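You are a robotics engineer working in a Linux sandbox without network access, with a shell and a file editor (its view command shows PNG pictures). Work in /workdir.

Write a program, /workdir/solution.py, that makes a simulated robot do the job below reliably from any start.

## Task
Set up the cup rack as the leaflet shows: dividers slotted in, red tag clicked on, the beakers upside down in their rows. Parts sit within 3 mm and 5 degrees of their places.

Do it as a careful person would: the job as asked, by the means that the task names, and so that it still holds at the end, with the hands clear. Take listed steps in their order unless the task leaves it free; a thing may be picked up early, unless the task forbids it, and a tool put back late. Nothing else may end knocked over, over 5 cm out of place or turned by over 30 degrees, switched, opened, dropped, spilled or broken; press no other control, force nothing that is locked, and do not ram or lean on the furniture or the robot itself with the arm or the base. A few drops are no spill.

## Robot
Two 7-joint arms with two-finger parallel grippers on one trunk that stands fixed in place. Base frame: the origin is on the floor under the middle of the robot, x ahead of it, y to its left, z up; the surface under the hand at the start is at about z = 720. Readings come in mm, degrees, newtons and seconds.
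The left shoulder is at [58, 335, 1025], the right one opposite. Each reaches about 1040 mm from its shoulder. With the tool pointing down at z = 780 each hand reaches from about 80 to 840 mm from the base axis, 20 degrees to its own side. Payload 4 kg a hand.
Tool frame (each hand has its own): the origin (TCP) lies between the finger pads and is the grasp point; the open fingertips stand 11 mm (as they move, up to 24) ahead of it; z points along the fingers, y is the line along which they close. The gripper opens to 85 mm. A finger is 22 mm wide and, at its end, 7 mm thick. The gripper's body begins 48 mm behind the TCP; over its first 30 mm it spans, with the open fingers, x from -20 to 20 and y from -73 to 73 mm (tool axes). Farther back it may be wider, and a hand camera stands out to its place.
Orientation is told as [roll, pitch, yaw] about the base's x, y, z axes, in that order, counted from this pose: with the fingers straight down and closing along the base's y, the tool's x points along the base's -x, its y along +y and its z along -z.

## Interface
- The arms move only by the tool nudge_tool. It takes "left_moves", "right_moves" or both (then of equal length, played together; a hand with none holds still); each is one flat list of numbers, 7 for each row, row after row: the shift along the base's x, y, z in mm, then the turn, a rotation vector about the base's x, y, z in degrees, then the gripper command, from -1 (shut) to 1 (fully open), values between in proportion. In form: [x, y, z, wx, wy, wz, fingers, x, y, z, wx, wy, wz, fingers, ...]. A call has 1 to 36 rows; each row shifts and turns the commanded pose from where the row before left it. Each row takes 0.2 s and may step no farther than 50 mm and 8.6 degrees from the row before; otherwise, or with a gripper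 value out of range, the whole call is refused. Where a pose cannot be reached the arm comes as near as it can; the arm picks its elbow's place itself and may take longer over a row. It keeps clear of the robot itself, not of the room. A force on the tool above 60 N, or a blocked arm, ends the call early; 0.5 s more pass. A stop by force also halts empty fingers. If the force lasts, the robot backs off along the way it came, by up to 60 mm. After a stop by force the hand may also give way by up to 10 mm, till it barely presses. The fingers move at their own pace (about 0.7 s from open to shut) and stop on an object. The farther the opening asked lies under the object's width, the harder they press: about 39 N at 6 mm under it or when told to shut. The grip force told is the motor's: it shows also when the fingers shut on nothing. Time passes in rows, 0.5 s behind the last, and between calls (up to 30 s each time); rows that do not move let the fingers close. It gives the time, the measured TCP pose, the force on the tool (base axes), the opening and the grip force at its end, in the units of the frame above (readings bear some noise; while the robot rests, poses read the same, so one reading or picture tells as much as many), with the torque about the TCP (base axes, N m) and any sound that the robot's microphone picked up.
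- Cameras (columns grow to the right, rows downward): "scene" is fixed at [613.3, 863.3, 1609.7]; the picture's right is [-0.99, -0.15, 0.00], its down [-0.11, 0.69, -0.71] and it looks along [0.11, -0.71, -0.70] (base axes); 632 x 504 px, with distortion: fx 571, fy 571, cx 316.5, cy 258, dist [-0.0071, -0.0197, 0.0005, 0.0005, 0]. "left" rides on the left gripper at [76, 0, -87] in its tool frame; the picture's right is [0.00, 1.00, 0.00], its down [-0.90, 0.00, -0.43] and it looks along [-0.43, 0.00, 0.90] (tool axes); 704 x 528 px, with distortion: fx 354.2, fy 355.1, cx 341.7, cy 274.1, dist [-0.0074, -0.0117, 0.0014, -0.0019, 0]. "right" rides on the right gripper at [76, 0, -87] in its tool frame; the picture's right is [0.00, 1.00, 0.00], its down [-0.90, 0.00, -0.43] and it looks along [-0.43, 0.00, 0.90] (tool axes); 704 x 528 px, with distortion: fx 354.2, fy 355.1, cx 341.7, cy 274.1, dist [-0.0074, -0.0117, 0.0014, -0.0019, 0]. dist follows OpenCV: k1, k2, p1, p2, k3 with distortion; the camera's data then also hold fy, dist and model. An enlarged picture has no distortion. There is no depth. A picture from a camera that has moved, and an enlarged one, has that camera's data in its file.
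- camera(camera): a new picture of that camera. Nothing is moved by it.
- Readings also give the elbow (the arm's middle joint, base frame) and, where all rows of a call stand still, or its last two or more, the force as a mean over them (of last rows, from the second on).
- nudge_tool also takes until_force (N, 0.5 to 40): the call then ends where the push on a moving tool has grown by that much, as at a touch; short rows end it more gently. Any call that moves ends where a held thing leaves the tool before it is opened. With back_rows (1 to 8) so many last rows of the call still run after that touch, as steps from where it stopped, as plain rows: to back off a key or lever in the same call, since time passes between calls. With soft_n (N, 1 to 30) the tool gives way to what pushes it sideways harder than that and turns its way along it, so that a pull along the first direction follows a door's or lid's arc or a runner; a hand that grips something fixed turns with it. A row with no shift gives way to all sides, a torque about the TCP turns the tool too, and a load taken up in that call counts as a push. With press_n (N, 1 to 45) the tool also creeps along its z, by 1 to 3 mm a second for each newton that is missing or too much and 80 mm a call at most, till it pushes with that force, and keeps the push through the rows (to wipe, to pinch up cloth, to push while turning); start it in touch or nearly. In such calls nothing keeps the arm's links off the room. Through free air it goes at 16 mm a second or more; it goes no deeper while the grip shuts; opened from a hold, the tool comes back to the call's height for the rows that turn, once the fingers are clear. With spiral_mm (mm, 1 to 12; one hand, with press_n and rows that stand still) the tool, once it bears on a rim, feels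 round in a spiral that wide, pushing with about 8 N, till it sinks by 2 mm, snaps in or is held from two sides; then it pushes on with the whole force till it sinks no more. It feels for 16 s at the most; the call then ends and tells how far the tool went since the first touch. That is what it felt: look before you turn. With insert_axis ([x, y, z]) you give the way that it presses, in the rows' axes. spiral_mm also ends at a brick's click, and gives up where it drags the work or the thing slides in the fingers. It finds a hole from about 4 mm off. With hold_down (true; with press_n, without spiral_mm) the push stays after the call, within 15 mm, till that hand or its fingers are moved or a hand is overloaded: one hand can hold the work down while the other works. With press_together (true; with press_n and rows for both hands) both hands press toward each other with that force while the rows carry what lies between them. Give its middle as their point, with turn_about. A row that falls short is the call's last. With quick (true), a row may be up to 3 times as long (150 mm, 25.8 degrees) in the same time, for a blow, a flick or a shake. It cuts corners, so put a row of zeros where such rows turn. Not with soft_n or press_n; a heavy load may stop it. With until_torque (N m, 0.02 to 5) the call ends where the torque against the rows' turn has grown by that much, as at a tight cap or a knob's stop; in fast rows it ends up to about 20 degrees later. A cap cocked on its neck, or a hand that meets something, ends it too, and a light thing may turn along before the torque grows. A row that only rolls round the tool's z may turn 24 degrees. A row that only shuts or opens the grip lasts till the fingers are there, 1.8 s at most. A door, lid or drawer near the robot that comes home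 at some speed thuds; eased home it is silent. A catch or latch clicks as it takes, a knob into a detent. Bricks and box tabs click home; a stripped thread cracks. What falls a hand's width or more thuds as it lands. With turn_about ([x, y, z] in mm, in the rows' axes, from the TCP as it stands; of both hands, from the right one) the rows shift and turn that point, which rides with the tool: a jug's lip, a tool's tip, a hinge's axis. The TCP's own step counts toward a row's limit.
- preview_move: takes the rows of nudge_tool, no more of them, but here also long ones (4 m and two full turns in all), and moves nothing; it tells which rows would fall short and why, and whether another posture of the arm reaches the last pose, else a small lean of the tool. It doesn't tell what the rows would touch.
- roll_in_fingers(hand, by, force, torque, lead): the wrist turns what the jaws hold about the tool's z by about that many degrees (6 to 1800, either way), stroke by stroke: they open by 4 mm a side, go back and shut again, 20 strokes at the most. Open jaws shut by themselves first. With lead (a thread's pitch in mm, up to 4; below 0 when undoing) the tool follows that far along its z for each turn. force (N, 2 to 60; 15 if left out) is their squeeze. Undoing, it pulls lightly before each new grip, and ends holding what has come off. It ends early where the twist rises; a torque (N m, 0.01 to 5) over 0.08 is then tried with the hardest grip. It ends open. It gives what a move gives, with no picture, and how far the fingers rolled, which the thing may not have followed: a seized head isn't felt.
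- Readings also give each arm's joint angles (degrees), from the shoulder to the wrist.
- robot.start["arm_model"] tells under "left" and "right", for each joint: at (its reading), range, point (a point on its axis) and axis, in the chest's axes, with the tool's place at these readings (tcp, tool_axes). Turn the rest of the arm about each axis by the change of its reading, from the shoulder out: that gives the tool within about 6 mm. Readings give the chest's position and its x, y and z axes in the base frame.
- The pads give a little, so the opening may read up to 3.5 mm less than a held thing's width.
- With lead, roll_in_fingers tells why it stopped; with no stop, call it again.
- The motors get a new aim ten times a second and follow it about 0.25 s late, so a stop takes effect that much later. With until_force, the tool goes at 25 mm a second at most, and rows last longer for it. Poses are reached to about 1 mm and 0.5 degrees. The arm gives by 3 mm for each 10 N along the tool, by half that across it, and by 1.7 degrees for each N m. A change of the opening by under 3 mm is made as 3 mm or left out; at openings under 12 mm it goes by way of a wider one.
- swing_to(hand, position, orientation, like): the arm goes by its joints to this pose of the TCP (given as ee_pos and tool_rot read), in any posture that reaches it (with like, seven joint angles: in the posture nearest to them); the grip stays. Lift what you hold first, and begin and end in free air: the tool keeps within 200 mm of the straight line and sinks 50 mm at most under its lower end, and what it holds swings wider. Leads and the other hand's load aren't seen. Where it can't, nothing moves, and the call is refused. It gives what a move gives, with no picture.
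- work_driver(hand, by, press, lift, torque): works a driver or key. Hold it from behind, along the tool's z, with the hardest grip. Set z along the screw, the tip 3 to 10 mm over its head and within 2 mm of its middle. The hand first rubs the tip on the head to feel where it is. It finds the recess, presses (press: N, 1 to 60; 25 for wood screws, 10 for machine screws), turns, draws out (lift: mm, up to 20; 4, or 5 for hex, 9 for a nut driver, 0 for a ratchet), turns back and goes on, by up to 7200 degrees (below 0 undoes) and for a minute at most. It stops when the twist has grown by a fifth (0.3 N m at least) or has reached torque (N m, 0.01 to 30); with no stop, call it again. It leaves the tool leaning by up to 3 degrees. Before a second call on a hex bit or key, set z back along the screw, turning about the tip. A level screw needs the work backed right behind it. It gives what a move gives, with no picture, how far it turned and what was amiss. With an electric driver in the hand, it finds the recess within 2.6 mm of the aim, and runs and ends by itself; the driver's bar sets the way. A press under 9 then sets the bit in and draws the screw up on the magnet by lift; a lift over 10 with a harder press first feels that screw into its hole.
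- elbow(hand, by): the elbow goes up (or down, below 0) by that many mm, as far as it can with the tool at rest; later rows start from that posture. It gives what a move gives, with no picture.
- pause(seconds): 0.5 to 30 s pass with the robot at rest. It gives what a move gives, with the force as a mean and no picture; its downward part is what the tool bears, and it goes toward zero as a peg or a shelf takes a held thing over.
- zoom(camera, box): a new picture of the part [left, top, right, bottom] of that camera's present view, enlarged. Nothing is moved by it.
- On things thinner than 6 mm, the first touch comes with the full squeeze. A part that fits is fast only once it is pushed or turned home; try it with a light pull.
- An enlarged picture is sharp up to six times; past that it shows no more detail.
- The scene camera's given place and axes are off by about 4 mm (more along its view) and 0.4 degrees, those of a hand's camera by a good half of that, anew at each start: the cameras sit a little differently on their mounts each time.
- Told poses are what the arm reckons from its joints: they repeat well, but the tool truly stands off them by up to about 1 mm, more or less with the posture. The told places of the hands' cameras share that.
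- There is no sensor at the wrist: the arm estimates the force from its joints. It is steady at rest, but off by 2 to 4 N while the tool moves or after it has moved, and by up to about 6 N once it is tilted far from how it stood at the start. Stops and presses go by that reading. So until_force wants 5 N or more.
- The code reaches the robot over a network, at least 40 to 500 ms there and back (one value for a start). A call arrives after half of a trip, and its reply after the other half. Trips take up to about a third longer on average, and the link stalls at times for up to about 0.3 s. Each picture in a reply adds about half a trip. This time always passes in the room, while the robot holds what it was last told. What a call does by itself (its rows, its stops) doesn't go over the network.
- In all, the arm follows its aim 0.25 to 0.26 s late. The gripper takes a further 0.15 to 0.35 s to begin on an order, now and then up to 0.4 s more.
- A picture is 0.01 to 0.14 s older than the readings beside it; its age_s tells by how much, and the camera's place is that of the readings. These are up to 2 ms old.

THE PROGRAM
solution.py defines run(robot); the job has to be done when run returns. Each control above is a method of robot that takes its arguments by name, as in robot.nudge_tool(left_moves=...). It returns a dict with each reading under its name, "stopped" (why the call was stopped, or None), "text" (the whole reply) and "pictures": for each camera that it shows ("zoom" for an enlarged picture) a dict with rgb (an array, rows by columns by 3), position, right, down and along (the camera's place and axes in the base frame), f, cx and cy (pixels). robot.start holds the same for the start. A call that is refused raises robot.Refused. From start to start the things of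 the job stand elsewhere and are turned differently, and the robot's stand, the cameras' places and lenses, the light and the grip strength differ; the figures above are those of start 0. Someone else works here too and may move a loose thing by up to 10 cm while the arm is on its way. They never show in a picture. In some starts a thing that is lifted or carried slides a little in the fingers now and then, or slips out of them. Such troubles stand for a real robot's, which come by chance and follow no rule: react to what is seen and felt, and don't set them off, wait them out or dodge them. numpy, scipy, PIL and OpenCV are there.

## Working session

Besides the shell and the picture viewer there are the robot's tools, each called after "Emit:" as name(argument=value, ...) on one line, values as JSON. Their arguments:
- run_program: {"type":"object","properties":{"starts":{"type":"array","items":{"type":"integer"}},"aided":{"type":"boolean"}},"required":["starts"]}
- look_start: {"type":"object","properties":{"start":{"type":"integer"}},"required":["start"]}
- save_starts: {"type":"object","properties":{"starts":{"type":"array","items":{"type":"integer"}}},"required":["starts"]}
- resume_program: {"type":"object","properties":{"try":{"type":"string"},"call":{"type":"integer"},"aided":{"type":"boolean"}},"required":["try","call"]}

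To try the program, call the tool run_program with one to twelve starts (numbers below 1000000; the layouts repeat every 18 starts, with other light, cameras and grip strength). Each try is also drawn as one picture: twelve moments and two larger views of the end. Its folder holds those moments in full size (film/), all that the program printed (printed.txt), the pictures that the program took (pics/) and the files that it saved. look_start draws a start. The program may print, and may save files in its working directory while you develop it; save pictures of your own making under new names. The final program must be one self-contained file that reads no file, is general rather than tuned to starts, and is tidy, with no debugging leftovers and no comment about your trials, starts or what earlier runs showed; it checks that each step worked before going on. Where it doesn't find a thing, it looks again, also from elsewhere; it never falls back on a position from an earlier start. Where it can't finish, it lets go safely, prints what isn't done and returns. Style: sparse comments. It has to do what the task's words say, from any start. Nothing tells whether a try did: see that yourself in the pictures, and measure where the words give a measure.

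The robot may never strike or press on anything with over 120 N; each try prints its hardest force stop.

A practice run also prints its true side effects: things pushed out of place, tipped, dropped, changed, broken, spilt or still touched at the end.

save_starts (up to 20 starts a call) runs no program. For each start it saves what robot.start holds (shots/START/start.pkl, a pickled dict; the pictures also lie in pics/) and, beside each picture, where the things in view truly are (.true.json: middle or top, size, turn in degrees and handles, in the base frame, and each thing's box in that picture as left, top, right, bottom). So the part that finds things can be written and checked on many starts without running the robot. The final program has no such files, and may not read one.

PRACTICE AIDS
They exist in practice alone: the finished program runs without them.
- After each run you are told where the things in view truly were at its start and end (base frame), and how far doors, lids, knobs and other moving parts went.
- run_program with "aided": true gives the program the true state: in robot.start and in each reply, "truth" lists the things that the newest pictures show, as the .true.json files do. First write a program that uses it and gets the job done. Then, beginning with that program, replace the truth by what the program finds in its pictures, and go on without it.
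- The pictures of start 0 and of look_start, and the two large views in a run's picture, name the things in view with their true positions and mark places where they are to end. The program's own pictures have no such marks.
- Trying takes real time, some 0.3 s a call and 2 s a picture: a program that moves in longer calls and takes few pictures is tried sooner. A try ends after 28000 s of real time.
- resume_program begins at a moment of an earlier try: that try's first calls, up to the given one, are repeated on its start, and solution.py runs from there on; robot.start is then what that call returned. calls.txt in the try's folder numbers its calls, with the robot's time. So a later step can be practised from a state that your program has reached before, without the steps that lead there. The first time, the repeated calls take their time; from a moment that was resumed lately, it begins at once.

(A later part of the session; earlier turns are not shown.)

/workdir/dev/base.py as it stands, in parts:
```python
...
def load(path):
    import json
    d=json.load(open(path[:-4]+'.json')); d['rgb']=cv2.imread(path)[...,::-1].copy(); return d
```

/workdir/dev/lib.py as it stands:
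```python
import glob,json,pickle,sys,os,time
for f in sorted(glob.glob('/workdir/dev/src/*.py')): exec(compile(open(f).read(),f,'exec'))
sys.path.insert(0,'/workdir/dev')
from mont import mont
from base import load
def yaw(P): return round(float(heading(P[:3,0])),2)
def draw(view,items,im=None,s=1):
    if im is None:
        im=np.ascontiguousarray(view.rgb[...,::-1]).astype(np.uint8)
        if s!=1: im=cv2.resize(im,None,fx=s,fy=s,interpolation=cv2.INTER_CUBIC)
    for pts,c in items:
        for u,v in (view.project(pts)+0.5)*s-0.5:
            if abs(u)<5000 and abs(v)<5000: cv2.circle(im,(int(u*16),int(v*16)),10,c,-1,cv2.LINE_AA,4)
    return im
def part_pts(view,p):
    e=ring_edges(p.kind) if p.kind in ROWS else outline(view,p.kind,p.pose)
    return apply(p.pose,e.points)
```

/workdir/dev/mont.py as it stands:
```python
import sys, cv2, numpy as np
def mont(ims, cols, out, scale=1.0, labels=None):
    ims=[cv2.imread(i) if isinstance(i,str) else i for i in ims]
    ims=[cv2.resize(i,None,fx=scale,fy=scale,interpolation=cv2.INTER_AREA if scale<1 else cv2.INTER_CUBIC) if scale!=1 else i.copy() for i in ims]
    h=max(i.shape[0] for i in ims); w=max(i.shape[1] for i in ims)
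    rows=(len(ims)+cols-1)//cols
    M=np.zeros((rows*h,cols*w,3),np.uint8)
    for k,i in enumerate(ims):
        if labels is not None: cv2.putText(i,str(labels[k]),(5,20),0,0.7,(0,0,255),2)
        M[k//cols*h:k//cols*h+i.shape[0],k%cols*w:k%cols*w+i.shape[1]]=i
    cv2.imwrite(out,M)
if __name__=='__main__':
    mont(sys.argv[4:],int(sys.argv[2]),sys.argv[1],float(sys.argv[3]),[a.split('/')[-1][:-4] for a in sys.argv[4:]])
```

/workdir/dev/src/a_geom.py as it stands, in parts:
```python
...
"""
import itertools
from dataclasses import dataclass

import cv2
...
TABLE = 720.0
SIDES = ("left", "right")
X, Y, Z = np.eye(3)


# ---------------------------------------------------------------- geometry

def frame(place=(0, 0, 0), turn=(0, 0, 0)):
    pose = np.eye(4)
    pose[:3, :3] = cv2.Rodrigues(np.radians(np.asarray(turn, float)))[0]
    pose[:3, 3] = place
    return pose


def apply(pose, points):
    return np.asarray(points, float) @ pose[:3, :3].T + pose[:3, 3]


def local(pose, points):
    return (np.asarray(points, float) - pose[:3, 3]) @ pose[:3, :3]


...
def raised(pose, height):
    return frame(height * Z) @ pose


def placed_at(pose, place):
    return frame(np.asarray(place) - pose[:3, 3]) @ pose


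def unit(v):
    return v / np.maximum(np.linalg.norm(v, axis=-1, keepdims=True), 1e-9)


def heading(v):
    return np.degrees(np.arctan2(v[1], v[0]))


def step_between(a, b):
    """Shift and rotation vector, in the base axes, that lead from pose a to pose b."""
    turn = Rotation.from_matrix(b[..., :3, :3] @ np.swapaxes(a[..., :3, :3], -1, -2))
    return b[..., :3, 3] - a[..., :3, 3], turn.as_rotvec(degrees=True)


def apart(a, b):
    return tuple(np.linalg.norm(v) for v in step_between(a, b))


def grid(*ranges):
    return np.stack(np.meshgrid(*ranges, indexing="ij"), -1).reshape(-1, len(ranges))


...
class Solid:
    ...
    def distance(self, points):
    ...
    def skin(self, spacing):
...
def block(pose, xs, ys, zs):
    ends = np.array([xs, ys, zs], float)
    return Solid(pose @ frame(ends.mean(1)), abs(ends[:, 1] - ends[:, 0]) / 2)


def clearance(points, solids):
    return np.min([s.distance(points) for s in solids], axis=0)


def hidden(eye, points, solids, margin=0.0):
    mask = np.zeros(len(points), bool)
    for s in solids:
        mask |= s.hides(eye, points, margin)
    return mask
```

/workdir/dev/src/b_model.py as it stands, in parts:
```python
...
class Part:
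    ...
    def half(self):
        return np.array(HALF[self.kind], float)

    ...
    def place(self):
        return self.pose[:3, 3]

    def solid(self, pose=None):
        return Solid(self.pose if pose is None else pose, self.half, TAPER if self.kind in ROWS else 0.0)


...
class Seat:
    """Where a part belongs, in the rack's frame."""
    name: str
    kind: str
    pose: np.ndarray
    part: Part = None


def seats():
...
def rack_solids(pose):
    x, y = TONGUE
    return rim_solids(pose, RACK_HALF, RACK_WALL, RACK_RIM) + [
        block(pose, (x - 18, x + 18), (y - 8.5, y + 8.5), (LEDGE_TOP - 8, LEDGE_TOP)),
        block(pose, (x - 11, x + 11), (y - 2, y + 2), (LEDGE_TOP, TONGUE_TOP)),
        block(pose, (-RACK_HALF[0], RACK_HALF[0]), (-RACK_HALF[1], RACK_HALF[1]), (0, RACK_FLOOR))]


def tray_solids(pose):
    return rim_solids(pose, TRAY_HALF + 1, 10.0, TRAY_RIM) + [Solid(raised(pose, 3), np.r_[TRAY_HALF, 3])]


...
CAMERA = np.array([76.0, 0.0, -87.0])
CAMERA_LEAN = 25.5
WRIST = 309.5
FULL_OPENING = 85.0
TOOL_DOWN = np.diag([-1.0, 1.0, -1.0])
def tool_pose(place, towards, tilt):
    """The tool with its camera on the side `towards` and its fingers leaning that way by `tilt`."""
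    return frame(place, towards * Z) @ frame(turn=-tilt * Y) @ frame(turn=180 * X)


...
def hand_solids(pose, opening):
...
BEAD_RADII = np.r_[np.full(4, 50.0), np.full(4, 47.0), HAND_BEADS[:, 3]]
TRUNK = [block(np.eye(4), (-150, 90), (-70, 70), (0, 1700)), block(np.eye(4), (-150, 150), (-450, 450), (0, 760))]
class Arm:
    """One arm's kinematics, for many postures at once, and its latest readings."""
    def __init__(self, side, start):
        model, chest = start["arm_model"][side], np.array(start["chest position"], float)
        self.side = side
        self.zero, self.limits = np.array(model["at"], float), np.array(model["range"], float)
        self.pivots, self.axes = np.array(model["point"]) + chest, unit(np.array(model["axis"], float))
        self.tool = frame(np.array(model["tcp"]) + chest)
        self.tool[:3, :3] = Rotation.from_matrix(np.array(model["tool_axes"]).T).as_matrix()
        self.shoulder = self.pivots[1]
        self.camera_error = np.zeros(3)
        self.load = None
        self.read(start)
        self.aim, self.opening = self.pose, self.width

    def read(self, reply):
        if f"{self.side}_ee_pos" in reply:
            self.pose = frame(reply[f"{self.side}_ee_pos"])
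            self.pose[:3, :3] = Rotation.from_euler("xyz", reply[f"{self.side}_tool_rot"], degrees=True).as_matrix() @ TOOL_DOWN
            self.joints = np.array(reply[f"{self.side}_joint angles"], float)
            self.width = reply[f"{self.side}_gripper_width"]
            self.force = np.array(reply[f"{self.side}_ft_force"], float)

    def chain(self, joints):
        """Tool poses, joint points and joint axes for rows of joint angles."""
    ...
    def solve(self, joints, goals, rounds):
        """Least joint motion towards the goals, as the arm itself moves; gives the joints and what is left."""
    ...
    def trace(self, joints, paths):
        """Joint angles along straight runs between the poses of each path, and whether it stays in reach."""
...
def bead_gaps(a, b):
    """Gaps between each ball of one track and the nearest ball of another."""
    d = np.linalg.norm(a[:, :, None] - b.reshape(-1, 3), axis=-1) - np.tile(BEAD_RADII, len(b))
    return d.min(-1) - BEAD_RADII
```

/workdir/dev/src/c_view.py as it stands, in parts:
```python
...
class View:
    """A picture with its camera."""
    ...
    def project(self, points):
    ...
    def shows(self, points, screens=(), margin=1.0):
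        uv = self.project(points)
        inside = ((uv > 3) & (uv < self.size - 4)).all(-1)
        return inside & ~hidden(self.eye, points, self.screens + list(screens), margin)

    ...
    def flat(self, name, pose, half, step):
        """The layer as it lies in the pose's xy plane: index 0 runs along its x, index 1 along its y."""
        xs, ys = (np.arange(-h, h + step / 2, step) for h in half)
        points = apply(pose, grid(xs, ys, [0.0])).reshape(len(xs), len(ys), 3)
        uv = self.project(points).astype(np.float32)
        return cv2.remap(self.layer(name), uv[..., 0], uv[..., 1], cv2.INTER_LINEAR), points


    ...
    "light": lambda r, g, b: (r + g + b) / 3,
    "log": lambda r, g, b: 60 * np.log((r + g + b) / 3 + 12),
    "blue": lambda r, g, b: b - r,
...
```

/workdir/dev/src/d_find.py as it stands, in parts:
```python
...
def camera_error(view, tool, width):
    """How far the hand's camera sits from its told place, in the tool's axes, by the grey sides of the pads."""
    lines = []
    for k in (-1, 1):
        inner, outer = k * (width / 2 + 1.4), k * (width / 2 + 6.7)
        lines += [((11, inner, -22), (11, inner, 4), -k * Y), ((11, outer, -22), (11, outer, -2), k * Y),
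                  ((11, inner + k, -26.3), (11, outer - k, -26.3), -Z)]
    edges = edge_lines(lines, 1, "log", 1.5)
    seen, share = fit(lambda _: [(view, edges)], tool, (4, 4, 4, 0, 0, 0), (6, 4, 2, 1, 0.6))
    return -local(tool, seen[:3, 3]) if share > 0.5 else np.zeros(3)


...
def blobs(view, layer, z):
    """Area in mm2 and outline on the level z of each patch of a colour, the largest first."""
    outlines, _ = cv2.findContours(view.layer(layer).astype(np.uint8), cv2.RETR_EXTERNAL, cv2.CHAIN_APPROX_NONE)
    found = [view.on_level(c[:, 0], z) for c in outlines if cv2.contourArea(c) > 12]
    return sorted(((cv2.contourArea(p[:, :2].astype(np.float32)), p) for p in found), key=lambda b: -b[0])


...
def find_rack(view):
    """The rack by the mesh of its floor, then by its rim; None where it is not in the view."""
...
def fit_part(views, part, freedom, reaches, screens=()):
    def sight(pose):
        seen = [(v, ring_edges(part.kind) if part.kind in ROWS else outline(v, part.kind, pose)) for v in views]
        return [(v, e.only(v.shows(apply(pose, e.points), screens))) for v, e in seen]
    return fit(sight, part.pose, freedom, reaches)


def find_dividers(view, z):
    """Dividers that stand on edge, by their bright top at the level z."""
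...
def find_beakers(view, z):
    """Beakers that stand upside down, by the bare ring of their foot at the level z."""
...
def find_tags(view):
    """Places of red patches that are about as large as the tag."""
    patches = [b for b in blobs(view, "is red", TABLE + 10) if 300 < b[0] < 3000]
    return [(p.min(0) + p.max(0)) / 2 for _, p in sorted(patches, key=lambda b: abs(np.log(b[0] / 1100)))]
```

```bash
cd /workdir; cat > dev/src/e_plan.py <<'E'


# ---------------------------------------------------------------- planning

HIGH = TABLE + 100
REACH = 731.0


def circles(middles, radii):
    angle = np.radians(np.arange(0, 360, 30))
    ring = np.c_[np.cos(angle), np.sin(angle)]
    return (np.asarray(middles)[:, None, :2] + np.reshape(radii, (-1, 1, 1)) * ring).reshape(-1, 2)


class World:
    """What is known of the things on the table, and the room that the arms may use."""

    def __init__(self, arms):
        self.rack = self.tray = None
        self.loose, self.seats = [], list(seats())
        self.room = ConvexHull(np.vstack([circles(a.beads(a.joints)[0], BEAD_RADII + 20) for a in arms]))

    def admit(self, places):
        """Walls aren't seen, so the arms keep to where they stood and to the things' surroundings."""
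        self.room = ConvexHull(np.vstack([self.room.points[self.room.vertices], circles(places, 125)]))

    def outside(self, points):
        return (points[..., :2] @ self.room.equations[:, :2].T + self.room.equations[:, 2]).max(-1)

    def seated(self):
        return [Part(s.kind, self.rack @ s.pose) for s in self.seats if s.filled]

    def solids(self, without=None):
        solids = [block(np.eye(4), (-2000, 2000), (-2000, 2000), (0, TABLE))]
        solids += [p.solid() for p in self.loose + self.seated() if p is not without]
        solids += [] if self.rack is None else rack_solids(self.rack)
        return solids + ([] if self.tray is None else tray_solids(self.tray))


@functools.cache
def hand_skin(opening):
    return np.vstack([s.skin(4 if s.half[0] < 16 else 6) for s in hand_solids(np.eye(4), opening)])


def hand_gap(pose, opening, solids):
    points = apply(pose, hand_skin(round(opening)))
    points = points[points[:, 2] < HIGH]
    return clearance(points, [s for s in solids if s.distance(pose[:3, 3]) < 220]).min() if len(points) else 20.0


def lifted(pose, hanging=0.0):
    """The pose, raised till the hand and what hangs from it can pass over everything."""
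    box = grid((-40, 102), (-75, 75), (-180, -82))
    lowest = apply(pose, np.vstack([box, grid((-12, 12), (-56, 56), [25])]))[:, 2].min()
    return raised(pose, max(0.0, HIGH + hanging - lowest))


@dataclass(eq=False)
class Way:
    """Poses for an arm to pass; planning adds how it gets to the first and the space that it sweeps."""
    arm: Arm
    poses: list
    cost: float = 0.0
    about: object = None
    lead: list = None
    posture: np.ndarray = None
    beads: np.ndarray = None


def in_reach(arm, poses):
    poses = np.asarray(poses)
    span = np.linalg.norm(poses[:, :3, 3] - WRIST * poses[:, :3, 2] - arm.shoulder, axis=1)
    return span.max() < REACH and span.min() > 280


def relaxed(arm, place):
    """An easy pose near the place, with the wrist unwound."""
    away = (np.asarray(place) - arm.shoulder) * [1, 1, 0]
    spot = arm.shoulder + unit(away) * np.clip(np.linalg.norm(away), 420, 640)
    return tool_pose((*spot[:2], np.clip(place[2], HIGH + 80, 1000)), heading(away), 15)


def track_costs(world, arm, tracks, obstacle):
    """What each run of joint angles costs (infinite where it isn't safe), and its beads."""
    beads = arm.beads(tracks.reshape(-1, 7)).reshape(*tracks.shape[:2], -1, 3)
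    steps = abs(np.diff(tracks, axis=1)).max(-1)
    slack = arm.slack(tracks).min(1)
    gaps = np.min([TRUNK[0].distance(beads), TRUNK[1].distance(beads), -world.outside(beads) + 15], 0) - BEAD_RADII
    low = beads[..., 2] - BEAD_RADII < HIGH - 15
    low[..., 8:14] = False
    if low.any():
        gaps[low] = np.minimum(gaps[low], clearance(beads[low], world.solids()) - np.broadcast_to(BEAD_RADII, low.shape)[low])
    gap = gaps[:, 1:].min((1, 2))
    near = bead_gaps(beads.reshape(-1, *beads.shape[2:]), obstacle).reshape(len(tracks), -1).min(1)
    elbow, wrist = (beads[:, -1, i] - arm.shoulder for i in (3, 7))
    swivel = abs((elbow * unit(np.cross(wrist, Z))).sum(1))
    cost = (0.01 * steps.sum(1) + 0.1 * np.maximum(25 - slack, 0) + 0.05 * np.maximum(25 - gap, 0) + 0.004 * swivel +
            0.05 * np.maximum(steps.max(1) - 20, 0))
    return np.where((slack > 4) & (gap > 0) & (steps.max(1) < 45), cost, np.inf), near, beads


def plan(world, ways, arms, firm=False, spare=None):
    """The cheapest way that its arm can follow, or None.

    The other arm bars the way if `firm`; otherwise it can be moved aside. The way has to end clear of `spare`.
    """
    ways = sorted((w for w in ways if in_reach(w.arm, w.poses)), key=lambda w: w.cost)
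    best = Way(None, [], np.inf)
    for swing, arm in itertools.product((False, True), arms):
        own = [w for w in ways if w.arm is arm]
        other = arms[arm is arms[0]]
        for batch in (own[i:i + 30] for i in range(0, min(len(own), 30 if swing else 150), 30)):
            if batch[0].cost + 6 * swing + 1 > best.cost:
                break
            tried, tracks, reached = (swung if swing else led)(arm, batch)
            if not tried:
                continue
            costs, near, beads = track_costs(world, arm, tracks, other.beads(other.joints))
            costs += [w.cost + 6 * swing for w in tried] + np.where(near > 25, 0, np.inf if firm else 1.5)
            if spare is not None:
                costs[bead_gaps(beads[:, -1], spare).min(1) < 40] = np.inf
            k = np.argmin(np.where(reached, costs, np.inf))
            if reached[k] and costs[k] < best.cost:
                best = replace(tried[k], cost=costs[k], beads=beads[k])
    return best if best.arm else None


def led(arm, ways):
    """Each way with straight runs to its start: direct, and through a relaxed pose."""
    up, tried = lifted(arm.aim, arm.hanging), []
    for way in ways:
        over = lifted(way.poses[0], arm.hanging)
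        via = relaxed(arm, (up[:3, 3] + over[:3, 3]) / 2)
        tried += [replace(way, lead=[up, up, over]), replace(way, lead=[up, via, over])]
    return tried, *arm.trace(np.tile(arm.joints, (len(tried), 1)), np.array([[arm.aim, *w.lead, *w.poses] for w in tried]))


def swung(arm, ways):
    """Each way with a swing into each of the postures at its start."""
    up, overs = lifted(arm.aim, arm.hanging + 50), [lifted(w.poses[0], arm.hanging + 50) for w in ways]
    postures, valid = arm.postures(np.array(overs))
    valid &= arm.slack(postures) > 10
    tried = [replace(ways[i], lead=[up, overs[i]], posture=postures[i, j]) for i, j in zip(*np.nonzero(valid))]
    if not tried:
        return [], None, None
    tracks, reached = arm.trace(postures[valid], np.array([[w.lead[1], *w.poses] for w in tried]))
    swings = np.linspace(arm.solve(arm.joints[None], up[None], 6)[0], tracks[:, 0], 12, axis=1)
    tips = arm.chain(swings.reshape(-1, 7))[0][:, 2, 3].reshape(len(tried), -1)
    return tried, np.concatenate([swings, tracks], 1), reached & (tips.min(1) > HIGH + 25 + arm.hanging)


def eye_pose(target, towards, slant, distance, above=0.0):
    """The tool's pose from which its camera sees the target, `above` degrees over the picture's middle."""
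    pose = tool_pose(np.zeros(3), towards, slant + CAMERA_LEAN - above)
    sight = tool_pose(np.zeros(3), towards, slant)[:3, 2]
    return placed_at(pose, target - distance * sight - apply(pose, CAMERA))
E
cat > dev/src/f_body.py <<'E'


# ---------------------------------------------------------------- moving and looking

FREE, LADEN, SLOW = (45, 8), (25, 6), (5, 2)


class Trouble(Exception):
    """A step did not work."""


class Body:
    """The robot's arms and cameras."""

    def __init__(self, robot):
        self.robot = robot
        self.arms = [Arm(side, robot.start) for side in SIDES]
        self.world = World(self.arms)

    def other(self, arm):
        return self.arms[arm is self.arms[0]]

    def call(self, name, **arguments):
        try:
            reply = getattr(self.robot, name)(**arguments)
        except self.robot.Refused as refusal:
            raise Trouble(f"{name} was refused: {refusal}") from None
        for arm in self.arms:
            arm.read(reply)
        self.clock = reply.get("clock", 0)  #DBG
        return reply

    def move(self, arm, poses, pace=FREE, opening=None, **options):
        """Straight runs through the poses; gives the last reply."""
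        arm.opening = arm.opening if opening is None else opening
        grip, rows = float(np.clip(2 * arm.opening / FULL_OPENING - 1, -1, 1)), []
        for before, pose in zip([arm.aim, *poses], poses):
            shift, turn = step_between(before, pose)
            count = int(np.ceil(max(np.linalg.norm(shift) / pace[0], np.linalg.norm(turn) / pace[1]) - 1e-3))
            rows += [[*map(float, np.r_[shift, turn] / count), grip]] * count if count else []
        rows = rows or [[0.0] * 6 + [grip]]
        for i in range(0, len(rows), 36):
            reply = self.call("nudge_tool", **{f"{arm.side}_moves": sum(rows[i:i + 36], [])}, **options)
            if reply["stopped"]:
                break
        shift, turn = apart(poses[-1], arm.pose)
        log(f"  {self.clock:.1f} move {arm.side} {len(rows)} rows to", poses[-1][:3, 3], "off", arm.pose[:3, 3] - poses[-1][:3, 3], f"{turn:.2f}", "w", arm.width, "F", arm.force, "q", arm.joints.round(), options or "", reply["stopped"] or "", sounds(reply))  #DBG
        arm.aim = arm.pose if reply["stopped"] or shift > 3 or turn > 1 else poses[-1]
        return reply

    def reach(self, arm, poses, pace=FREE, opening=None, **options):
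        """A move that has to arrive."""
        reply = self.move(arm, poses, pace, opening, **options)
        shift, turn = apart(poses[-1], arm.pose)
        if reply["stopped"] or shift > 6 or turn > 3:
            raise Trouble(f"the {arm.side} hand did not arrive ({reply['stopped'] or 'out of reach'})")

    def plan(self, ways, **terms):
        return plan(self.world, ways, self.arms, **terms)

    def enter(self, way, opening=None, pace=FREE):
        """Brings the arm to the way's first pose, after the other has made room."""
        arm, other = way.arm, self.other(way.arm)
        if bead_gaps(other.beads(other.joints), way.beads).min() < 25:
            self.rest(other, way.beads)
        if way.posture is None:
            return self.reach(arm, [*way.lead, way.poses[0]], pace, opening)
        up, over = way.lead
        self.reach(arm, [up], pace, opening)
        turn = Rotation.from_matrix(over[:3, :3] @ TOOL_DOWN).as_euler("xyz", degrees=True)
        self.call("swing_to", hand=arm.side, position=over[:3, 3].tolist(), orientation=turn.tolist(), like=way.posture.tolist())
        log("  swung", arm.side, way.posture.round(), arm.joints.round())  #DBG
        arm.aim = arm.pose
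        if apart(over, arm.pose)[0] > 10:
            raise Trouble(f"the {arm.side} arm did not swing through")
        self.reach(arm, [way.poses[0]], pace)

    def rest(self, arm, spare=None):
        """Draws the hand back, clear of the space `spare`."""
        ways = [Way(arm, [tool_pose(arm.shoulder * [1, 1, 0] + apply(frame(turn=angle * Z), (radius, 0, z)), angle, 10)],
                    radius / 200) for angle in range(-75, 76, 15) for radius in (360, 450) for z in (920, 1020)]
        way = self.plan(ways, firm=True, spare=spare)
        if way is None:
            raise Trouble(f"the {arm.side} arm found no way aside")
        self.enter(way, pace=LADEN if arm.hanging else FREE)

    def screens(self):
        return [s for a in self.arms for s in a.solids(a.joints, a.pose, a.width)]

    def view(self, arm, points=None):
        """A picture from the arm's camera, enlarged to the points if there are any."""
        shift = arm.pose[:3, :3] @ arm.camera_error
        screens = hand_solids(arm.pose, arm.width)[5:] + hand_solids(arm.pose, arm.width)[:1]
        other = self.other(arm)
        screens += other.solids(other.joints, other.pose, other.width)
        if points is None:
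            return View(self.call("camera", camera=arm.side)["pictures"][arm.side], shift, screens)
        pixels = arm.lens.project(local(arm.pose, np.asarray(points) - shift))
        size = np.clip((np.ptp(pixels, axis=0) / arm.lens.size).max(), 1 / 6, 1) * arm.lens.size
        corner = np.clip((pixels.min(0) + pixels.max(0) - size) / 2, 0, arm.lens.size - size)
        box = [int(v) for v in np.r_[corner, corner + size]]
        return View(self.call("zoom", camera=arm.side, box=box)["pictures"]["zoom"], shift, screens)

    def calibrate(self, arm, picture):
        view = View(picture)
        error = camera_error(view, arm.pose, arm.width)
        if error is not None:
            arm.camera_errors.append(error)
            arm.camera_error = np.median(arm.camera_errors, axis=0)
        log("  camera error", arm.side, error, arm.camera_error)  #DBG
        view.eye, view.axes = local(arm.pose, view.eye), arm.pose[:3, :3].T @ view.axes
        arm.lens = view

    def look_down(self, place, distance=330.0):
        """A view of the place from above, by the hand that gets there best; None if neither does."""
        ways = [Way(arm, [eye_pose(place, heading(place - arm.shoulder) + turn, slant, distance)], slant / 4 + abs(turn) / 60)
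                for arm in self.arms for turn in (-30, 0, 30) for slant in (0, 10, 20, 30) if not arm.hanging]
        way = self.plan(ways)
        if way is None:
            return None
        self.enter(way, FULL_OPENING)
        return self.view(way.arm)
E
python3 - <<'E'
import re
p='/workdir/dev/src/a_geom.py'; s=open(p).read()
s=s.replace("import itertools\nfrom dataclasses import dataclass\n","import functools\nimport itertools\nfrom dataclasses import dataclass, replace\n")
s=s.replace('X, Y, Z = np.eye(3)\n','''X, Y, Z = np.eye(3)
np.set_printoptions(suppress=True, precision=1, linewidth=250)  #DBG
def log(*a): print(*a, flush=True)  #DBG
def sounds(reply): return " ".join(l for l in reply["text"].splitlines() if "sound" in l.lower() or "heard" in l.lower())  #DBG
def show(p): return f"{p[:3, 3].round(2).tolist()} ypr {Rotation.from_matrix(p[:3, :3]).as_euler('ZYX', degrees=True).round(2).tolist()}"  #DBG
''')
open(p,'w').write(s)
p='/workdir/dev/src/b_model.py'; s=open(p).read()
s=s.replace("    part: Part = None\n","    filled: bool = False\n")
s=s.replace("""        self.camera_error = np.zeros(3)
        self.load = None
""","""        self.lens, self.camera_error, self.camera_errors = None, np.zeros(3), []
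        self.hanging = 0.0
""")
open(p,'w').write(s)
p='/workdir/dev/src/d_find.py'; s=open(p).read()
s=s.replace("if share > 0.5 else np.zeros(3)","if share > 0.5 else None")
open(p,'w').write(s)
E
cat runs/008_start12/printed.txt | tail -30; python3 - <<'E'
import pickle
s=pickle.load(open('/workdir/shots/0/start.pkl','rb'))
print(s.keys()); print({k:v for k,v in s['pictures']['left'].items() if k!='rgb'})
E
```

```text
right_ft_force: [-0.3, 0.2, -0.2]
right_mean force: [-0.34, 0.22, -0.24]
right_torque: [-0.04, -0.04, 0.01]
right_gripper_width: 85.1
right_grip_force: 0.1
right_joint angles: [23.7, 37.4, 67.3, 76.0, -34.1, 88.0, -140.1]
right_elbow: [302.0, -233.8, 1355.1]
left joints allow a turn about the tool's z of: [350.0, -210.0]
chest position: [-0.4, 0.2, 1024.9]
chest axes: [[1.0, 0.0, 0.0005], [0.0, 1.0, -0.0001], [-0.0005, 0.0001, 1.0]]
[0, 0, 10, 0, 0, 0] 3 {} [ -0.5   1.7 -35.3] [-0.23  0.4   0.51] [0.1, -2.1, -2.1] None 63.1
clock: 67.7
left_ee_pos: [562.7, -18.6, 769.8]
left_tool_rot: [2.1, 41.5, -179.4]
left_ft_force: [-0.7, -1.1, -1.4]
left_torque: [-0.11, 0.19, 0.13]
left_gripper_width: 0.0
left_grip_force: 32.1
left_joint angles: [78.2, 60.2, 46.7, 106.8, 56.7, -6.3, -117.4]
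left_elbow: [143.0, -28.1, 1230.1]
right_ee_pos: [546.7, -430.9, 1031.2]
right_tool_rot: [0.0, 0.0, 0.0]
right_ft_force: [0.5, 0.0, -1.0]
right_torque: [0.01, 0.04, 0.01]
right_gripper_width: 85.1
right_grip_force: 0.1
right_joint angles: [23.7, 37.4, 67.3, 76.0, -34.1, 88.0, -140.1]
right_elbow: [302.0, -233.8, 1355.1]
chest position: [0.1, 0.1, 1024.9]
chest axes: [[1.0, 0.0, 0.0], [0.0, 1.0, 0.0], [0.0, 0.0, 1.0]]
dict_keys(['stopped', 'text', 'clock', 'left_ee_pos', 'left_tool_rot', 'left_ft_force', 'left_torque', 'left_gripper_width', 'left_grip_force', 'left_joint angles', 'left_elbow', 'right_ee_pos', 'right_tool_rot', 'right_ft_force', 'right_torque', 'right_gripper_width', 'right_grip_force', 'right_joint angles', 'right_elbow', 'chest position', 'chest axes', 'pictures', 'arm_model'])
{'position': array([ 365.9,  609.9, 1151.9]), 'right': array([6.e-04, 1.e+00, 5.e-04]), 'down': array([ 9.017e-01, -7.000e-04,  4.323e-01]), 'along': array([ 4.323e-01,  2.000e-04, -9.017e-01]), 'f': 354.2, 'cx': 341.7, 'cy': 274.1, 'fy': 355.1, 'dist': array([-0.0074, -0.0117,  0.0014, -0.0019,  0.    ]), 'model': 'radial', 'age_s': 0.028}
```

```bash
cd /workdir; cat >> dev/src/d_find.py <<'E'


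def find_flat_tag(view, near, level):
    """The tag that lies on the level near a place, with its mouth still unknown."""
    patches = [p for area, p in blobs(view, "is red", level + 6) if 600 < area < 2000]
    if not patches:
        return None
    patch = min(patches, key=lambda p: np.linalg.norm(p.mean(0) - near))
    middle, _, yaw = cv2.minAreaRect(patch[:, :2].astype(np.float32))
    part = Part("tag", frame((*middle, level + 6), yaw * Z) @ frame(turn=90 * X))
    part.pose, share = fit_part([view], part, (3, 2, 3, 0, 5, 0), (3, 2, 1, 0.6))
    log("  flat tag", show(part.pose), share)  #DBG
    return part if share > 0.6 else None


def mouth_shade(view, pose, screens):
    """How bright the place of the tag's mouth is beside its lips; None if that face isn't in view."""
    if unit(local(pose, view.eye) + 15 * Z)[2] > -0.2:
        return None
    side = np.sign(local(pose, view.eye)[1])
    slot, lips = (apply(pose, grid(np.arange(-8, 9), ys, [-15.1])) for ys in ([-1.0, 0, 1], side * np.array([3.6, 4.2])))
    if view.shows(slot, screens, 0).mean() < 0.7:
        return None
    slot, lips = (np.median(view.read("r", view.project(p))) for p in (slot, lips))
    return slot / lips
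E
sed -i 's/    "log": lambda/    "r": lambda r, g, b: r,\n    "log": lambda/' dev/src/c_view.py
cat > dev/src/g_survey.py <<'E'


# ---------------------------------------------------------------- taking stock

DIVIDER_TOP, BEAKER_TOP = TABLE + TRAY_FLOOR + 42, TABLE + TRAY_FLOOR + 74


def densest(view, layer, z):
    """The places within reach where a colour is densest, the best first."""
    image, points = view.flat(layer, frame((500, 0, z)), (500, 1100), 4)
    density = ndimage.gaussian_filter(image * (np.linalg.norm(points[..., :2], axis=-1) < 1050), 18)
    peaks = (density == ndimage.maximum_filter(density, 50)) & (density > 0.04)
    return list(points[peaks][np.argsort(-density[peaks])][:2])


class Survey(Body):
    """Finds the things and keeps the world up to date."""

    def __init__(self, robot):
        super().__init__(robot)
        self.tag_places = []

    def count(self, kinds):
        return sum(p.kind in kinds for p in self.world.loose)

    def missing(self, kinds):
        return sum(s.kind in kinds and not s.filled for s in self.world.seats) - self.count(kinds)

    def middle(self, kinds):
        return np.mean([p.place for p in self.world.loose if p.kind in kinds], axis=0)

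    def in_rack(self, place, margin=0.0):
        return self.world.rack is not None and (abs(local(self.world.rack, place)[:2]) < RACK_HALF + margin).all()

    def note(self, view):
        """Takes over what a view from above shows."""
        world = self.world
        if world.rack is None:
            world.rack = find_rack(view)
            if world.rack is not None:
                world.admit(apply(world.rack, grid((-100, 100), (-100, 80), [0])))
        found = [p for p in find_dividers(view, DIVIDER_TOP) + find_beakers(view, BEAKER_TOP) if not self.in_rack(p.place)]
        for old in [p for p in world.loose if p.kind != "tag"]:
            top = apply(old.pose, grid((-old.half[0] - 15, old.half[0] + 15), (-30, 30), [old.half[2]]))
            if view.shows(top).all() or any(np.linalg.norm(old.place - new.place) < 20 for new in found):
                world.loose.remove(old)
        world.loose += found
        if found:
            world.admit(np.vstack([apply(p.pose, grid((-1, 1), [0], [0]) * max(0, p.half[0] - 40)) for p in found]))
        self.tag_places = find_tags(view) + self.tag_places
        log("noted", None if world.rack is None else show(world.rack), [(p.kind, *p.place.round().astype(int).tolist()) for p in found], self.tag_places)  #DBG

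    def search(self, hints, enough):
        """Looks at the hinted places, then all over the table in front, till that is enough."""
        around = [apply(frame(turn=angle * Z), (650, 0, TABLE + 40)) for angle in (0, -25, 25, -50, 50, -70)]
        for place in itertools.chain(hints, around):
            if enough():
                break
            if self.world.outside(place) > 0:
                self.world.admit([place * [0.85, 0.85, 1]])
            view = self.look_down(place)
            if view:
                self.note(view)
        return enough()

    def hints(self, kinds, layer, z):
        for _ in range(2):
            yield from densest(self.scene, layer, z)[:1]
            if self.count(kinds):
                yield self.middle(kinds) * [1, 1, 0] + z * Z
            self.clear_scene()
        yield from densest(self.scene, layer, z)[1:]

    def clear_scene(self):
        for arm in self.arms:
            self.rest(arm)
        self.scene = View(self.call("camera", camera="scene")["pictures"]["scene"])

    def take_stock(self):
        pictures, world = self.robot.start["pictures"], self.world
        for arm in self.arms:
            self.calibrate(arm, pictures[arm.side])
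        self.scene = View(pictures["scene"])
        self.search(self.hints(ROWS, "is green", BEAKER_TOP - 30), lambda: self.missing(ROWS) <= 0)
        self.search(self.hints(DIVIDERS, "is blue", DIVIDER_TOP - 10), lambda: self.missing(DIVIDERS) <= 0)
        between = [(self.middle(ROWS) + self.middle(DIVIDERS)) / 2] if self.count(ROWS) and self.count(DIVIDERS) else []
        world.rack = None
        if not self.search(between, lambda: world.rack is not None):
            raise Trouble("the rack was not found")
        self.place_tray()

    def place_tray(self):
        """The dividers' tray lies centred under the long ones and the middle one of the five."""
        dividers = [p for p in self.world.loose if p.kind in DIVIDERS]
        long = [p for p in dividers if p.kind == "long"]
        if len(dividers) == 5 and long:
            across = np.mean([local(long[0].pose, p.place)[1] for p in dividers])
            self.world.tray = frame((*apply(long[0].pose, across * Y)[:2], TABLE), heading(long[0].pose[:3, 0]) * Z)

    def ground(self, place):
        tray = self.world.tray
        return TABLE + TRAY_FLOOR * (tray is not None and (abs(local(tray, place)[:2]) < TRAY_HALF).all())

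    def close_look(self, place, worth):
        """An enlarged, slanting view of the tag's place, from the side that is worth most."""
        ways, solids = [], self.world.solids(next((p for p in self.world.loose if p.kind == "tag"), None))
        for arm, azimuth, slant in itertools.product(self.arms, range(0, 360, 30), (26, 36)):
            eye = place - 230 * tool_pose(place, azimuth, slant)[:3, 2]
            screened = hidden(eye, place + grid((-20, 20), (-20, 20), [0]), solids).mean()
            for turn in (-45, 0, 45):
                towards = heading(place - arm.shoulder) + turn
                ways.append(Way(arm, [aimed(eye, place, towards)], abs(turn) / 45 + 4 * screened - 4 * worth(eye)))
        way = self.plan(ways)
        if way is None:
            raise Trouble("the tag's place can't be looked at")
        self.enter(way, FULL_OPENING)
        return self.view(way.arm, place + grid((-45, 45), (-45, 45), [0]))

    def study_tag(self, place):
        """The tag at this place, turned so that its mouth is known; None if it isn't there."""
        level = self.ground(place)
        place = np.array([*place[:2], level + 6])
        view = self.close_look(place, lambda eye: 0)
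        tag, shades = find_flat_tag(view, place, level), {}
        if tag is None:
            return None
        for _ in range(4):
            faces = [tag.pose @ frame(turn=90 * k * Y) for k in range(4)]
            for k, face in enumerate(faces):
                shade = mouth_shade(view, face, self.world.solids())
                if shade is not None:
                    shades[k] = min(shade, shades.get(k, shade))
            log("  shades", shades)  #DBG
            unseen = [k for k in range(4) if k not in shades]
            if min(shades.values(), default=1) < 0.7:
                return Part("tag", faces[min(shades, key=shades.get)])
            if len(unseen) == 1:
                return Part("tag", faces[unseen[0]])
            if not unseen:
                return None
            view = self.close_look(tag.place, lambda eye: sum(unit(local(faces[k], eye) + 15 * Z)[2] < -0.25 for k in unseen))
            tag.pose, share = fit_part([view], tag, (3, 2, 3, 0, 3, 0), (5, 3, 1.5, 0.6))
            log("  again", show(tag.pose), share)  #DBG
            if share < 0.5:
                return None
        return None

    def find_tag(self):
        world = self.world
        world.loose = [p for p in world.loose if p.kind != "tag"]
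        around = list(apply(world.rack, [(-120, -160, 0), (-250, -100, 0), (-60, 130, 0), (200, -160, 0)]))
        self.search(around, lambda: any(world.outside(p) < 30 for p in self.tag_places))
        places, self.tag_places = [p for p in self.tag_places if world.outside(p) < 30], []
        for place in places[:1]:
            world.admit([place])
            tag = self.study_tag(place)
            if tag:
                world.loose.append(tag)
                return tag
        raise Trouble("the tag was not found")
E
cat >> dev/src/e_plan.py <<'E'


def aimed(eye, target, towards):
    """The tool's pose with its camera at the eye, heading `towards` and tilted to have the target in good view."""
    x, y, z = local(frame(eye, towards * Z), target)
    roll = np.degrees(np.arctan2(y, np.hypot(x, z)))
    tilt = np.degrees(np.arctan2(x, -z)) + CAMERA_LEAN
    tilt += np.clip(25 - tilt, -18, 8)
    pose = tool_pose(np.zeros(3), towards, tilt) @ frame(turn=(roll - np.clip(roll, -25, 25)) * X)
    return placed_at(pose, eye - apply(pose, CAMERA))
E
cat > dev/build.py <<'E'
import glob,sys,re
args=sys.argv[1:]
final='--final' in args
extra=[a for a in args if not a.startswith('--')]
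s=''.join(open(f).read() for f in sorted(glob.glob('/workdir/dev/src/*.py'))+extra)
if final: s=''.join(l for l in s.splitlines(True) if not l.rstrip().endswith('#DBG'))
compile(s,'solution.py','exec')
open('/workdir/solution.py','w').write(s)
print(len(s.splitlines()),'lines')
E
cat > dev/x_survey.py <<'E'

def run(robot):
    import pickle, traceback
    b = Survey(robot)
    try:
        b.take_stock()
        t = b.find_tag()
        log("TAG", show(t.pose), "mouth", heading(-t.pose[:3, 2]))
    except Exception:
        traceback.print_exc(file=__import__('sys').stdout)
    w = b.world
    pickle.dump(dict(rack=w.rack, tray=w.tray, loose=[(p.kind, p.pose) for p in w.loose], room=w.room.points,
                     joints=[a.joints for a in b.arms], start={k: v for k, v in robot.start.items() if k not in ('pictures', 'truth')}), open('world.pkl', 'wb'))
E
python3 dev/build.py dev/x_survey.py
cat > /tmp/t.py <<'E'
exec(open('/workdir/dev/lib.py').read())
for k in range(18):
    s=pickle.load(open(f'shots/{k}/start.pkl','rb'))
    v=View(s['pictures']['scene'])
    print(k, densest(v,'is green',770), densest(v,'is blue',758), find_tags(v))
    for side in SIDES:
        a=Arm(side,s); print('   ',camera_error(View(s['pictures'][side]),a.pose,a.width),end='')
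    print()
E
python3 /tmp/t.py
```

```text
1161 lines
0 [array([ 800., -192.,  770.])] [array([744., 328., 758.])] [array([568.6,  80. , 730. ])]
    [-0.7 -1.  -3.8]    [-0.4  0.7  2.9]
1 [array([ 808., -232.,  770.])] [array([768., 324., 758.])] [array([548. , -23.6, 730. ])]
    [ 1.3 -1.7 -1.4]    [-0.1  2.4  3.3]
2 [array([ 804., -252.,  770.])] [array([752., 292., 758.])] [array([612.5, 205.2, 730. ])]
    [ 1.  -2.7  0.4]    [ 0.  -1.3 -1.8]
3 [array([ 804., -260.,  770.])] [array([756., 296., 758.])] []
    [-2.3 -0.3  1.8]    [-1.3  3.   0.6]
4 [array([ 784., -236.,  770.])] [array([756., 332., 758.])] [array([608.9, 325.2, 730. ])]
    [-0.7 -0.5  0.3]    [-2.   0.2  2.6]
5 [array([ 796., -256.,  770.])] [array([748., 300., 758.])] [array([568.4,  59.8, 730. ])]
    [ 1.2  2.4 -2.3]    [ 3.   2.1 -4.2]
6 [array([ 784., -276.,  770.])] [array([752., 276., 758.])] [array([530. , 133.4, 730. ])]
    [ 1.5  2.4 -2.4]    [ 1.4 -1.5 -1.1]
7 [array([ 456., -680.,  770.])] [array([ 808., -268.,  758.])] [array([ 524.7, -266.8,  730. ])]
    [-0.  -1.3 -1.5]    [ 1.9 -2.  -0.4]
8 [array([ 800., -256.,  770.])] [array([764., 264., 758.])] [array([550.6, 110. , 730. ])]
    [-0.2  0.8  3.9]    [-0.2 -3.5 -0.5]
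9 [array([ 764., -352.,  770.])] [array([720., 212., 758.])] [array([595.5,  76.6, 730. ])]
    [-0.7 -0.9  0.2]    [-1.2  0.9 -1.7]
10 [array([ 800., -356.,  770.])] [array([760., 184., 758.])] [array([559.9, -26.2, 730. ])]
    [1.8 0.  0.5]    [-1.3 -2.7  0.5]
11 [array([ 792., -356.,  770.])] [array([748., 168., 758.])] [array([551.7, 153. , 730. ])]
    [ 2.1 -0.  -1.5]    [ 0.8 -1.4 -0.8]
12 [array([ 788., -268.,  770.])] [array([736., 284., 758.])] []
    [ 3.3  1.1 -3. ]    [ 0.8  0.8 -2.4]
13 [array([ 784., -256.,  770.])] [array([748., 280., 758.])] [array([860.4,  48.5, 730. ])]
    [ 0.   1.3 -1.8]    [ 1.5  3.  -0.1]
14 [array([ 816., -280.,  770.])] [array([752., 240., 758.])] [array([612.1, 148.2, 730. ])]
    [-0.7  2.  -2.2]    [ 1.8  0.  -0.1]
15 [array([ 440., -676.,  770.])] [array([ 796., -240.,  758.])] [array([ 422.7, -351.3,  730. ])]
    [-3.6  0.1 -0.8]    [-3.4  1.8 -3.2]
16 [array([ 760., -296.,  770.])] [array([728., 248., 758.])] [array([524.9, 204.5, 730. ])]
    [ 1.5 -0.7  0.5]    [-0.6  0.6  2.1]
17 [array([ 804., -352.,  770.])] [array([760., 164., 758.])] [array([559.2, -48. , 730. ])]
    [-3.6  0.2  3.2]    [-4.   2.1  5.3]
```

Emit:
run_program(starts=[0,7,13], aided=true)

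```text
start 0: the program ran to its end; ended at 47 s after 29 calls; force stops 0; side effects: none; picture: runs/009_start0/film.png
truly, at the start (base frame, mm): 
truly, at the end (base frame, mm): 
[ 508.3 -335.1  920. ] off [-0.3 -1.1  0.9] 0.22 w 85.3 F [2.  1.8 2.2] q [  0.  20.   2. 108.  -2.  42.   3.]   
  29.9 move left 8 rows to [708.9 332.1 976.8] off [ 0.8 -0.4 -0.2] 0.25 w 85.3 F [ 0.4  1.  -0.8] q [-12.  34. -20.  80.  17.  43. -12.]   
noted [726.95, 32.96, 719.26] ypr [-90.15, -0.17, -0.2] [('long', 719, 368, 747), ('long', 722, 406, 747), ('short', 751, 326, 747), ('short', 748, 286, 747)] []
  31.5 move left 1 rows to [703.9 346.1 976.8] off [ 1.  -0.5  0.2] 0.22 w 85.3 F [ 1.   1.1 -0.9] q [-13.  34. -20.  81.  17.  43. -12.]   
noted [726.95, 32.96, 719.26] ypr [-90.15, -0.17, -0.2] [('long', 718, 368, 747), ('long', 721, 406, 747), ('short', 751, 326, 747), ('short', 748, 286, 747)] []
  35.1 move left 8 rows to [ 447.4  109.9 1020. ] off [1.1 0.7 0.4] 0.23 w 85.3 F [ 0.6 -0.3 -0.8] q [  2.  17. -35.  96.  12.  61. -11.]   
  36.1 move right 1 rows to [ 508.3 -335.1  920. ] off [-0.3 -1.   0.9] 0.22 w 85.3 F [0.1 0.1 2.9] q [  0.  20.   2. 108.  -2.  42.   3.]   
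  38.7 move left 5 rows to [622.9  15.3 978.8] off [0.1 0.8 0.7] 0.15 w 85.3 F [-0.1  0.7 -0.4] q [ 12.  35. -29.  81.  25.  44. -18.]   
noted [726.95, 32.96, 719.26] ypr [-90.15, -0.17, -0.2] [('short', 745, 245, 747), ('brown', 687, -184, 765), ('green', 760, -183, 763), ('white', 614, -186, 762)] [array([568.4,  71.3, 730. ])]
  40.4 move left 3 rows to [709.8  46.4 973.9] off [0.5 1.2 0.5] 0.49 w 85.3 F [-0.1  0.4  0.6] q [ 11.  44. -26.  65.  24.  51. -14.]   
noted [726.56, 34.27, 718.72] ypr [-90.21, -0.13, 0.29] [('brown', 687, -183, 764), ('green', 760, -182, 764), ('green', 833, -182, 763), ('white', 613, -186, 761)] [array([571.4,  78.9, 730. ]), array([568.4,  71.3, 730. ])]
  43.2 move left 5 rows to [601.5  57.  836.5] off [0.3 0.9 0.7] 0.05 w 85.3 F [ 0.6  0.7 -0.1] q [ 13.  49. -26.  76.  25.  52. -17.]   
  flat tag [562.79, 80.18, 721.68] ypr [27.11, 0.0, 90.0] 1.0
  shades {2: np.float32(0.8750837), 3: np.float32(0.8796345)}
  46.8 move right 13 rows to [428.7 117.3 797.6] off [ 0.2 -0.8  0.7] 0.18 w 85.3 F [0.4 1.8 1.1] q [ 68.  43.  14. 103.  25.  16. -45.]   
  again [568.4, 74.85, 721.16] ypr [26.77, 0.0, 90.0] 1.0
  shades {2: np.float32(0.8750837), 3: np.float32(0.8796345), 0: np.float32(0.8663715), 1: np.float32(0.8929899)}
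Traceback (most recent call last):
  File "solution.py", line 1155, in run
    t = b.find_tag()
  File "solution.py", line 1148, in find_tag
    raise Trouble("the tag was not found")
<run_path>.Trouble: the tag was not found

start 7: the program ran to its end; ended at 7 s after 4 calls; force stops 0; side effects: none; picture: runs/009_start7/film.png
truly, at the start (base frame, mm): 
truly, at the end (base frame, mm): 
  camera error left [-0.  -1.3 -1.5] [-0.  -1.3 -1.5]
  camera error right [ 1.9 -2.  -0.4] [ 1.9 -2.  -0.4]
  3.9 move right 15 rows to [ 433.7 -615.1  980. ] off [ 0.3 -0.5 -0.2] 0.18 w 85.0 F [ 0.6 -2.3 -1.1] q [ -5.  13.  19. 118.  43.  33. -82.]   
noted None [('brown', 289, -694, 763), ('brown', 390, -585, 765), ('brown', 397, -793, 762), ('green', 394, -689, 764), ('green', 443, -634, 764), ('green', 447, -738, 763), ('green', 497, -684, 764), ('white', 235, -645, 763), ('white', 336, -535, 763), ('white', 343, -744, 761)] []
  6.3 move right 2 rows to [ 370.  -643.9  988.8] off [-0.1 -0.6  0.4] 0.14 w 85.0 F [-0.7  0.  -1.6] q [-30.  10.   4. 113.  25.  41. -60.]   
noted None [('brown', 289, -693, 764), ('brown', 339, -639, 765), ('brown', 389, -585, 765), ('brown', 396, -792, 762), ('green', 393, -688, 764), ('green', 443, -634, 764), ('green', 446, -738, 764), ('green', 496, -683, 763), ('white', 285, -589, 762), ('white', 335, -535, 763), ('white', 343, -743, 762)] []
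Traceback (most recent call last):
  File "solution.py", line 1154, in run
    b.take_stock()
    ~~~~~~~~~~~~^^
  File "solution.py", line 1072, in take_stock
    self.search(self.hints(ROWS, "is green", BEAKER_TOP - 30), lambda: self.missing(ROWS) <= 0)
    ~~~~~~~~~~~^^^^^^^^^^^^^^^^^^^^^^^^^^^^^^^^^^^^^^^^^^^^^^^^^^^^^^^^^^^^^^^^^^^^^^^^^^^^^^^^
  File "solution.py", line 1044, in search
    for place in itertools.chain(hints, around):
                 ~~~~~~~~~~~~~~~^^^^^^^^^^^^^^^
  File "solution.py", line 1059, in hints
    self.clear_scene()
    ~~~~~~~~~~~~~~~~^^
  File "solution.py", line 1064, in clear_scene
    self.rest(arm)
    ~~~~~~~~~^^^^^
  File "solution.py", line 950, in rest
    raise Trouble(f"the {arm.side} arm found no way aside")
<run_path>.Trouble: the left arm found no way aside

start 13: the program ran to its end; ended at 40 s after 17 calls; force stops 0; side effects: none; picture: runs/009_start13/film.png
truly, at the start (base frame, mm): 
truly, at the end (base frame, mm): 
-304, 763), ('white', 622, -328, 763), ('white', 630, -402, 761), ('white', 775, -386, 762)] [array([868.6,  48.2, 730. ])]
  9.7 move left 2 rows to [ 692.1 -274.1  980. ] off [1.4 0.5 0.1] 0.07 w 85.2 F [-0.8 -0.4 -2.3] q [ 45.  65.  12.  19. -13.  61.   3.]   
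noted None [('brown', 686, -247, 764), ('brown', 694, -320, 763), ('brown', 702, -394, 763), ('brown', 848, -378, 762), ('green', 758, -239, 764), ('green', 766, -312, 764), ('green', 831, -231, 763), ('green', 839, -305, 763), ('white', 613, -254, 762), ('white', 621, -328, 762), ('white', 629, -402, 762), ('white', 775, -386, 762)] [array([868.6,  48.2, 730. ])]
  15.3 move left 11 rows to [451.8 109.9 920. ] off [ 1.6 -0.4 -1.5] 0.10 w 85.2 F [-0.7  0.  -0.3] q [ 42.  21.  17. 108. -10.  42.  10.]   
  16.9 move right 1 rows to [ 526.8 -339.7  983.8] off [0. 0. 0.] 0.00 w 85.2 F [-0.4 -0.4  0. ] q [  30.   30.   49.   88.  -23.   73. -157.]   
  swung right [  3.  28. -75. 121.  41.  48. -42.] [  3.  28. -75. 122.  42.  48. -42.]
  24.7 move right 1 rows to [242.8 -23.  920. ] off [-0.1  0.1 -0.2] 0.30 w 85.2 F [-2.7  0.6  0.8] q [  4.  28. -75. 121.  42.  48. -42.]   
  28.2 move left 7 rows to [679.6 285.5 968. ] off [ 0.3 -0.9 -1.3] 0.20 w 85.2 F [-0.5 -2.8 -0.6] q [ 14.  26.  15. 100. -24.  20.  22.]   
noted None [('long', 723, 331, 747), ('short', 762, 253, 747), ('short', 759, 293, 747), ('short', 765, 213, 747), ('long', 721, 369, 747)] [array([868.4,  53.9, 730. ]), array([868.6,  48.2, 730. ])]
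  32.4 move left 7 rows to [710.5   2.  973.7] off [0.7 1.  0.3] 0.31 w 85.2 F [-0.5 -0.9 -0.6] q [ 35.  44.  18.  61. -17.  52.  10.]   
noted [687.12, -0.62, 718.89] ypr [-88.3, 0.15, 0.26] [('brown', 687, -246, 763), ('green', 759, -238, 764), ('green', 832, -230, 764), ('white', 614, -254, 762)] [array([868.6,  50. , 730. ]), array([868.4,  53.9, 730. ]), array([868.6,  48.2, 730. ])]
  36.5 move left 6 rows to [793.2 146.2 820.3] off [ 0.6 -0.2 -1.1] 0.15 w 85.2 F [ 1.5 -2.2 -1.9] q [ 18.  56.  12.  67. -25.  32.  24.]   
  flat tag [869.94, 48.55, 721.27] ypr [87.57, 0.0, 90.0] 1.0
  shades {3: np.float32(0.863152)}
  39.4 move left 7 rows to [737.8 -11.2 793.1] off [ 0.4  0.3 -0.3] 0.17 w 85.2 F [-0.1 -1.9 -1.6] q [ 39.  58.  20.  73. -23.  20.   5.]   
  again [870.82, 51.98, 721.71] ypr [87.61, 0.0, 90.0] 0.9776119402985075
  shades {3: np.float32(0.863152), 0: np.float32(0.9304908), 1: np.float32(0.6127832)}
TAG [870.82, 51.98, 721.71] ypr [177.61, 0.0, 90.0] mouth -92.38658742722788
```

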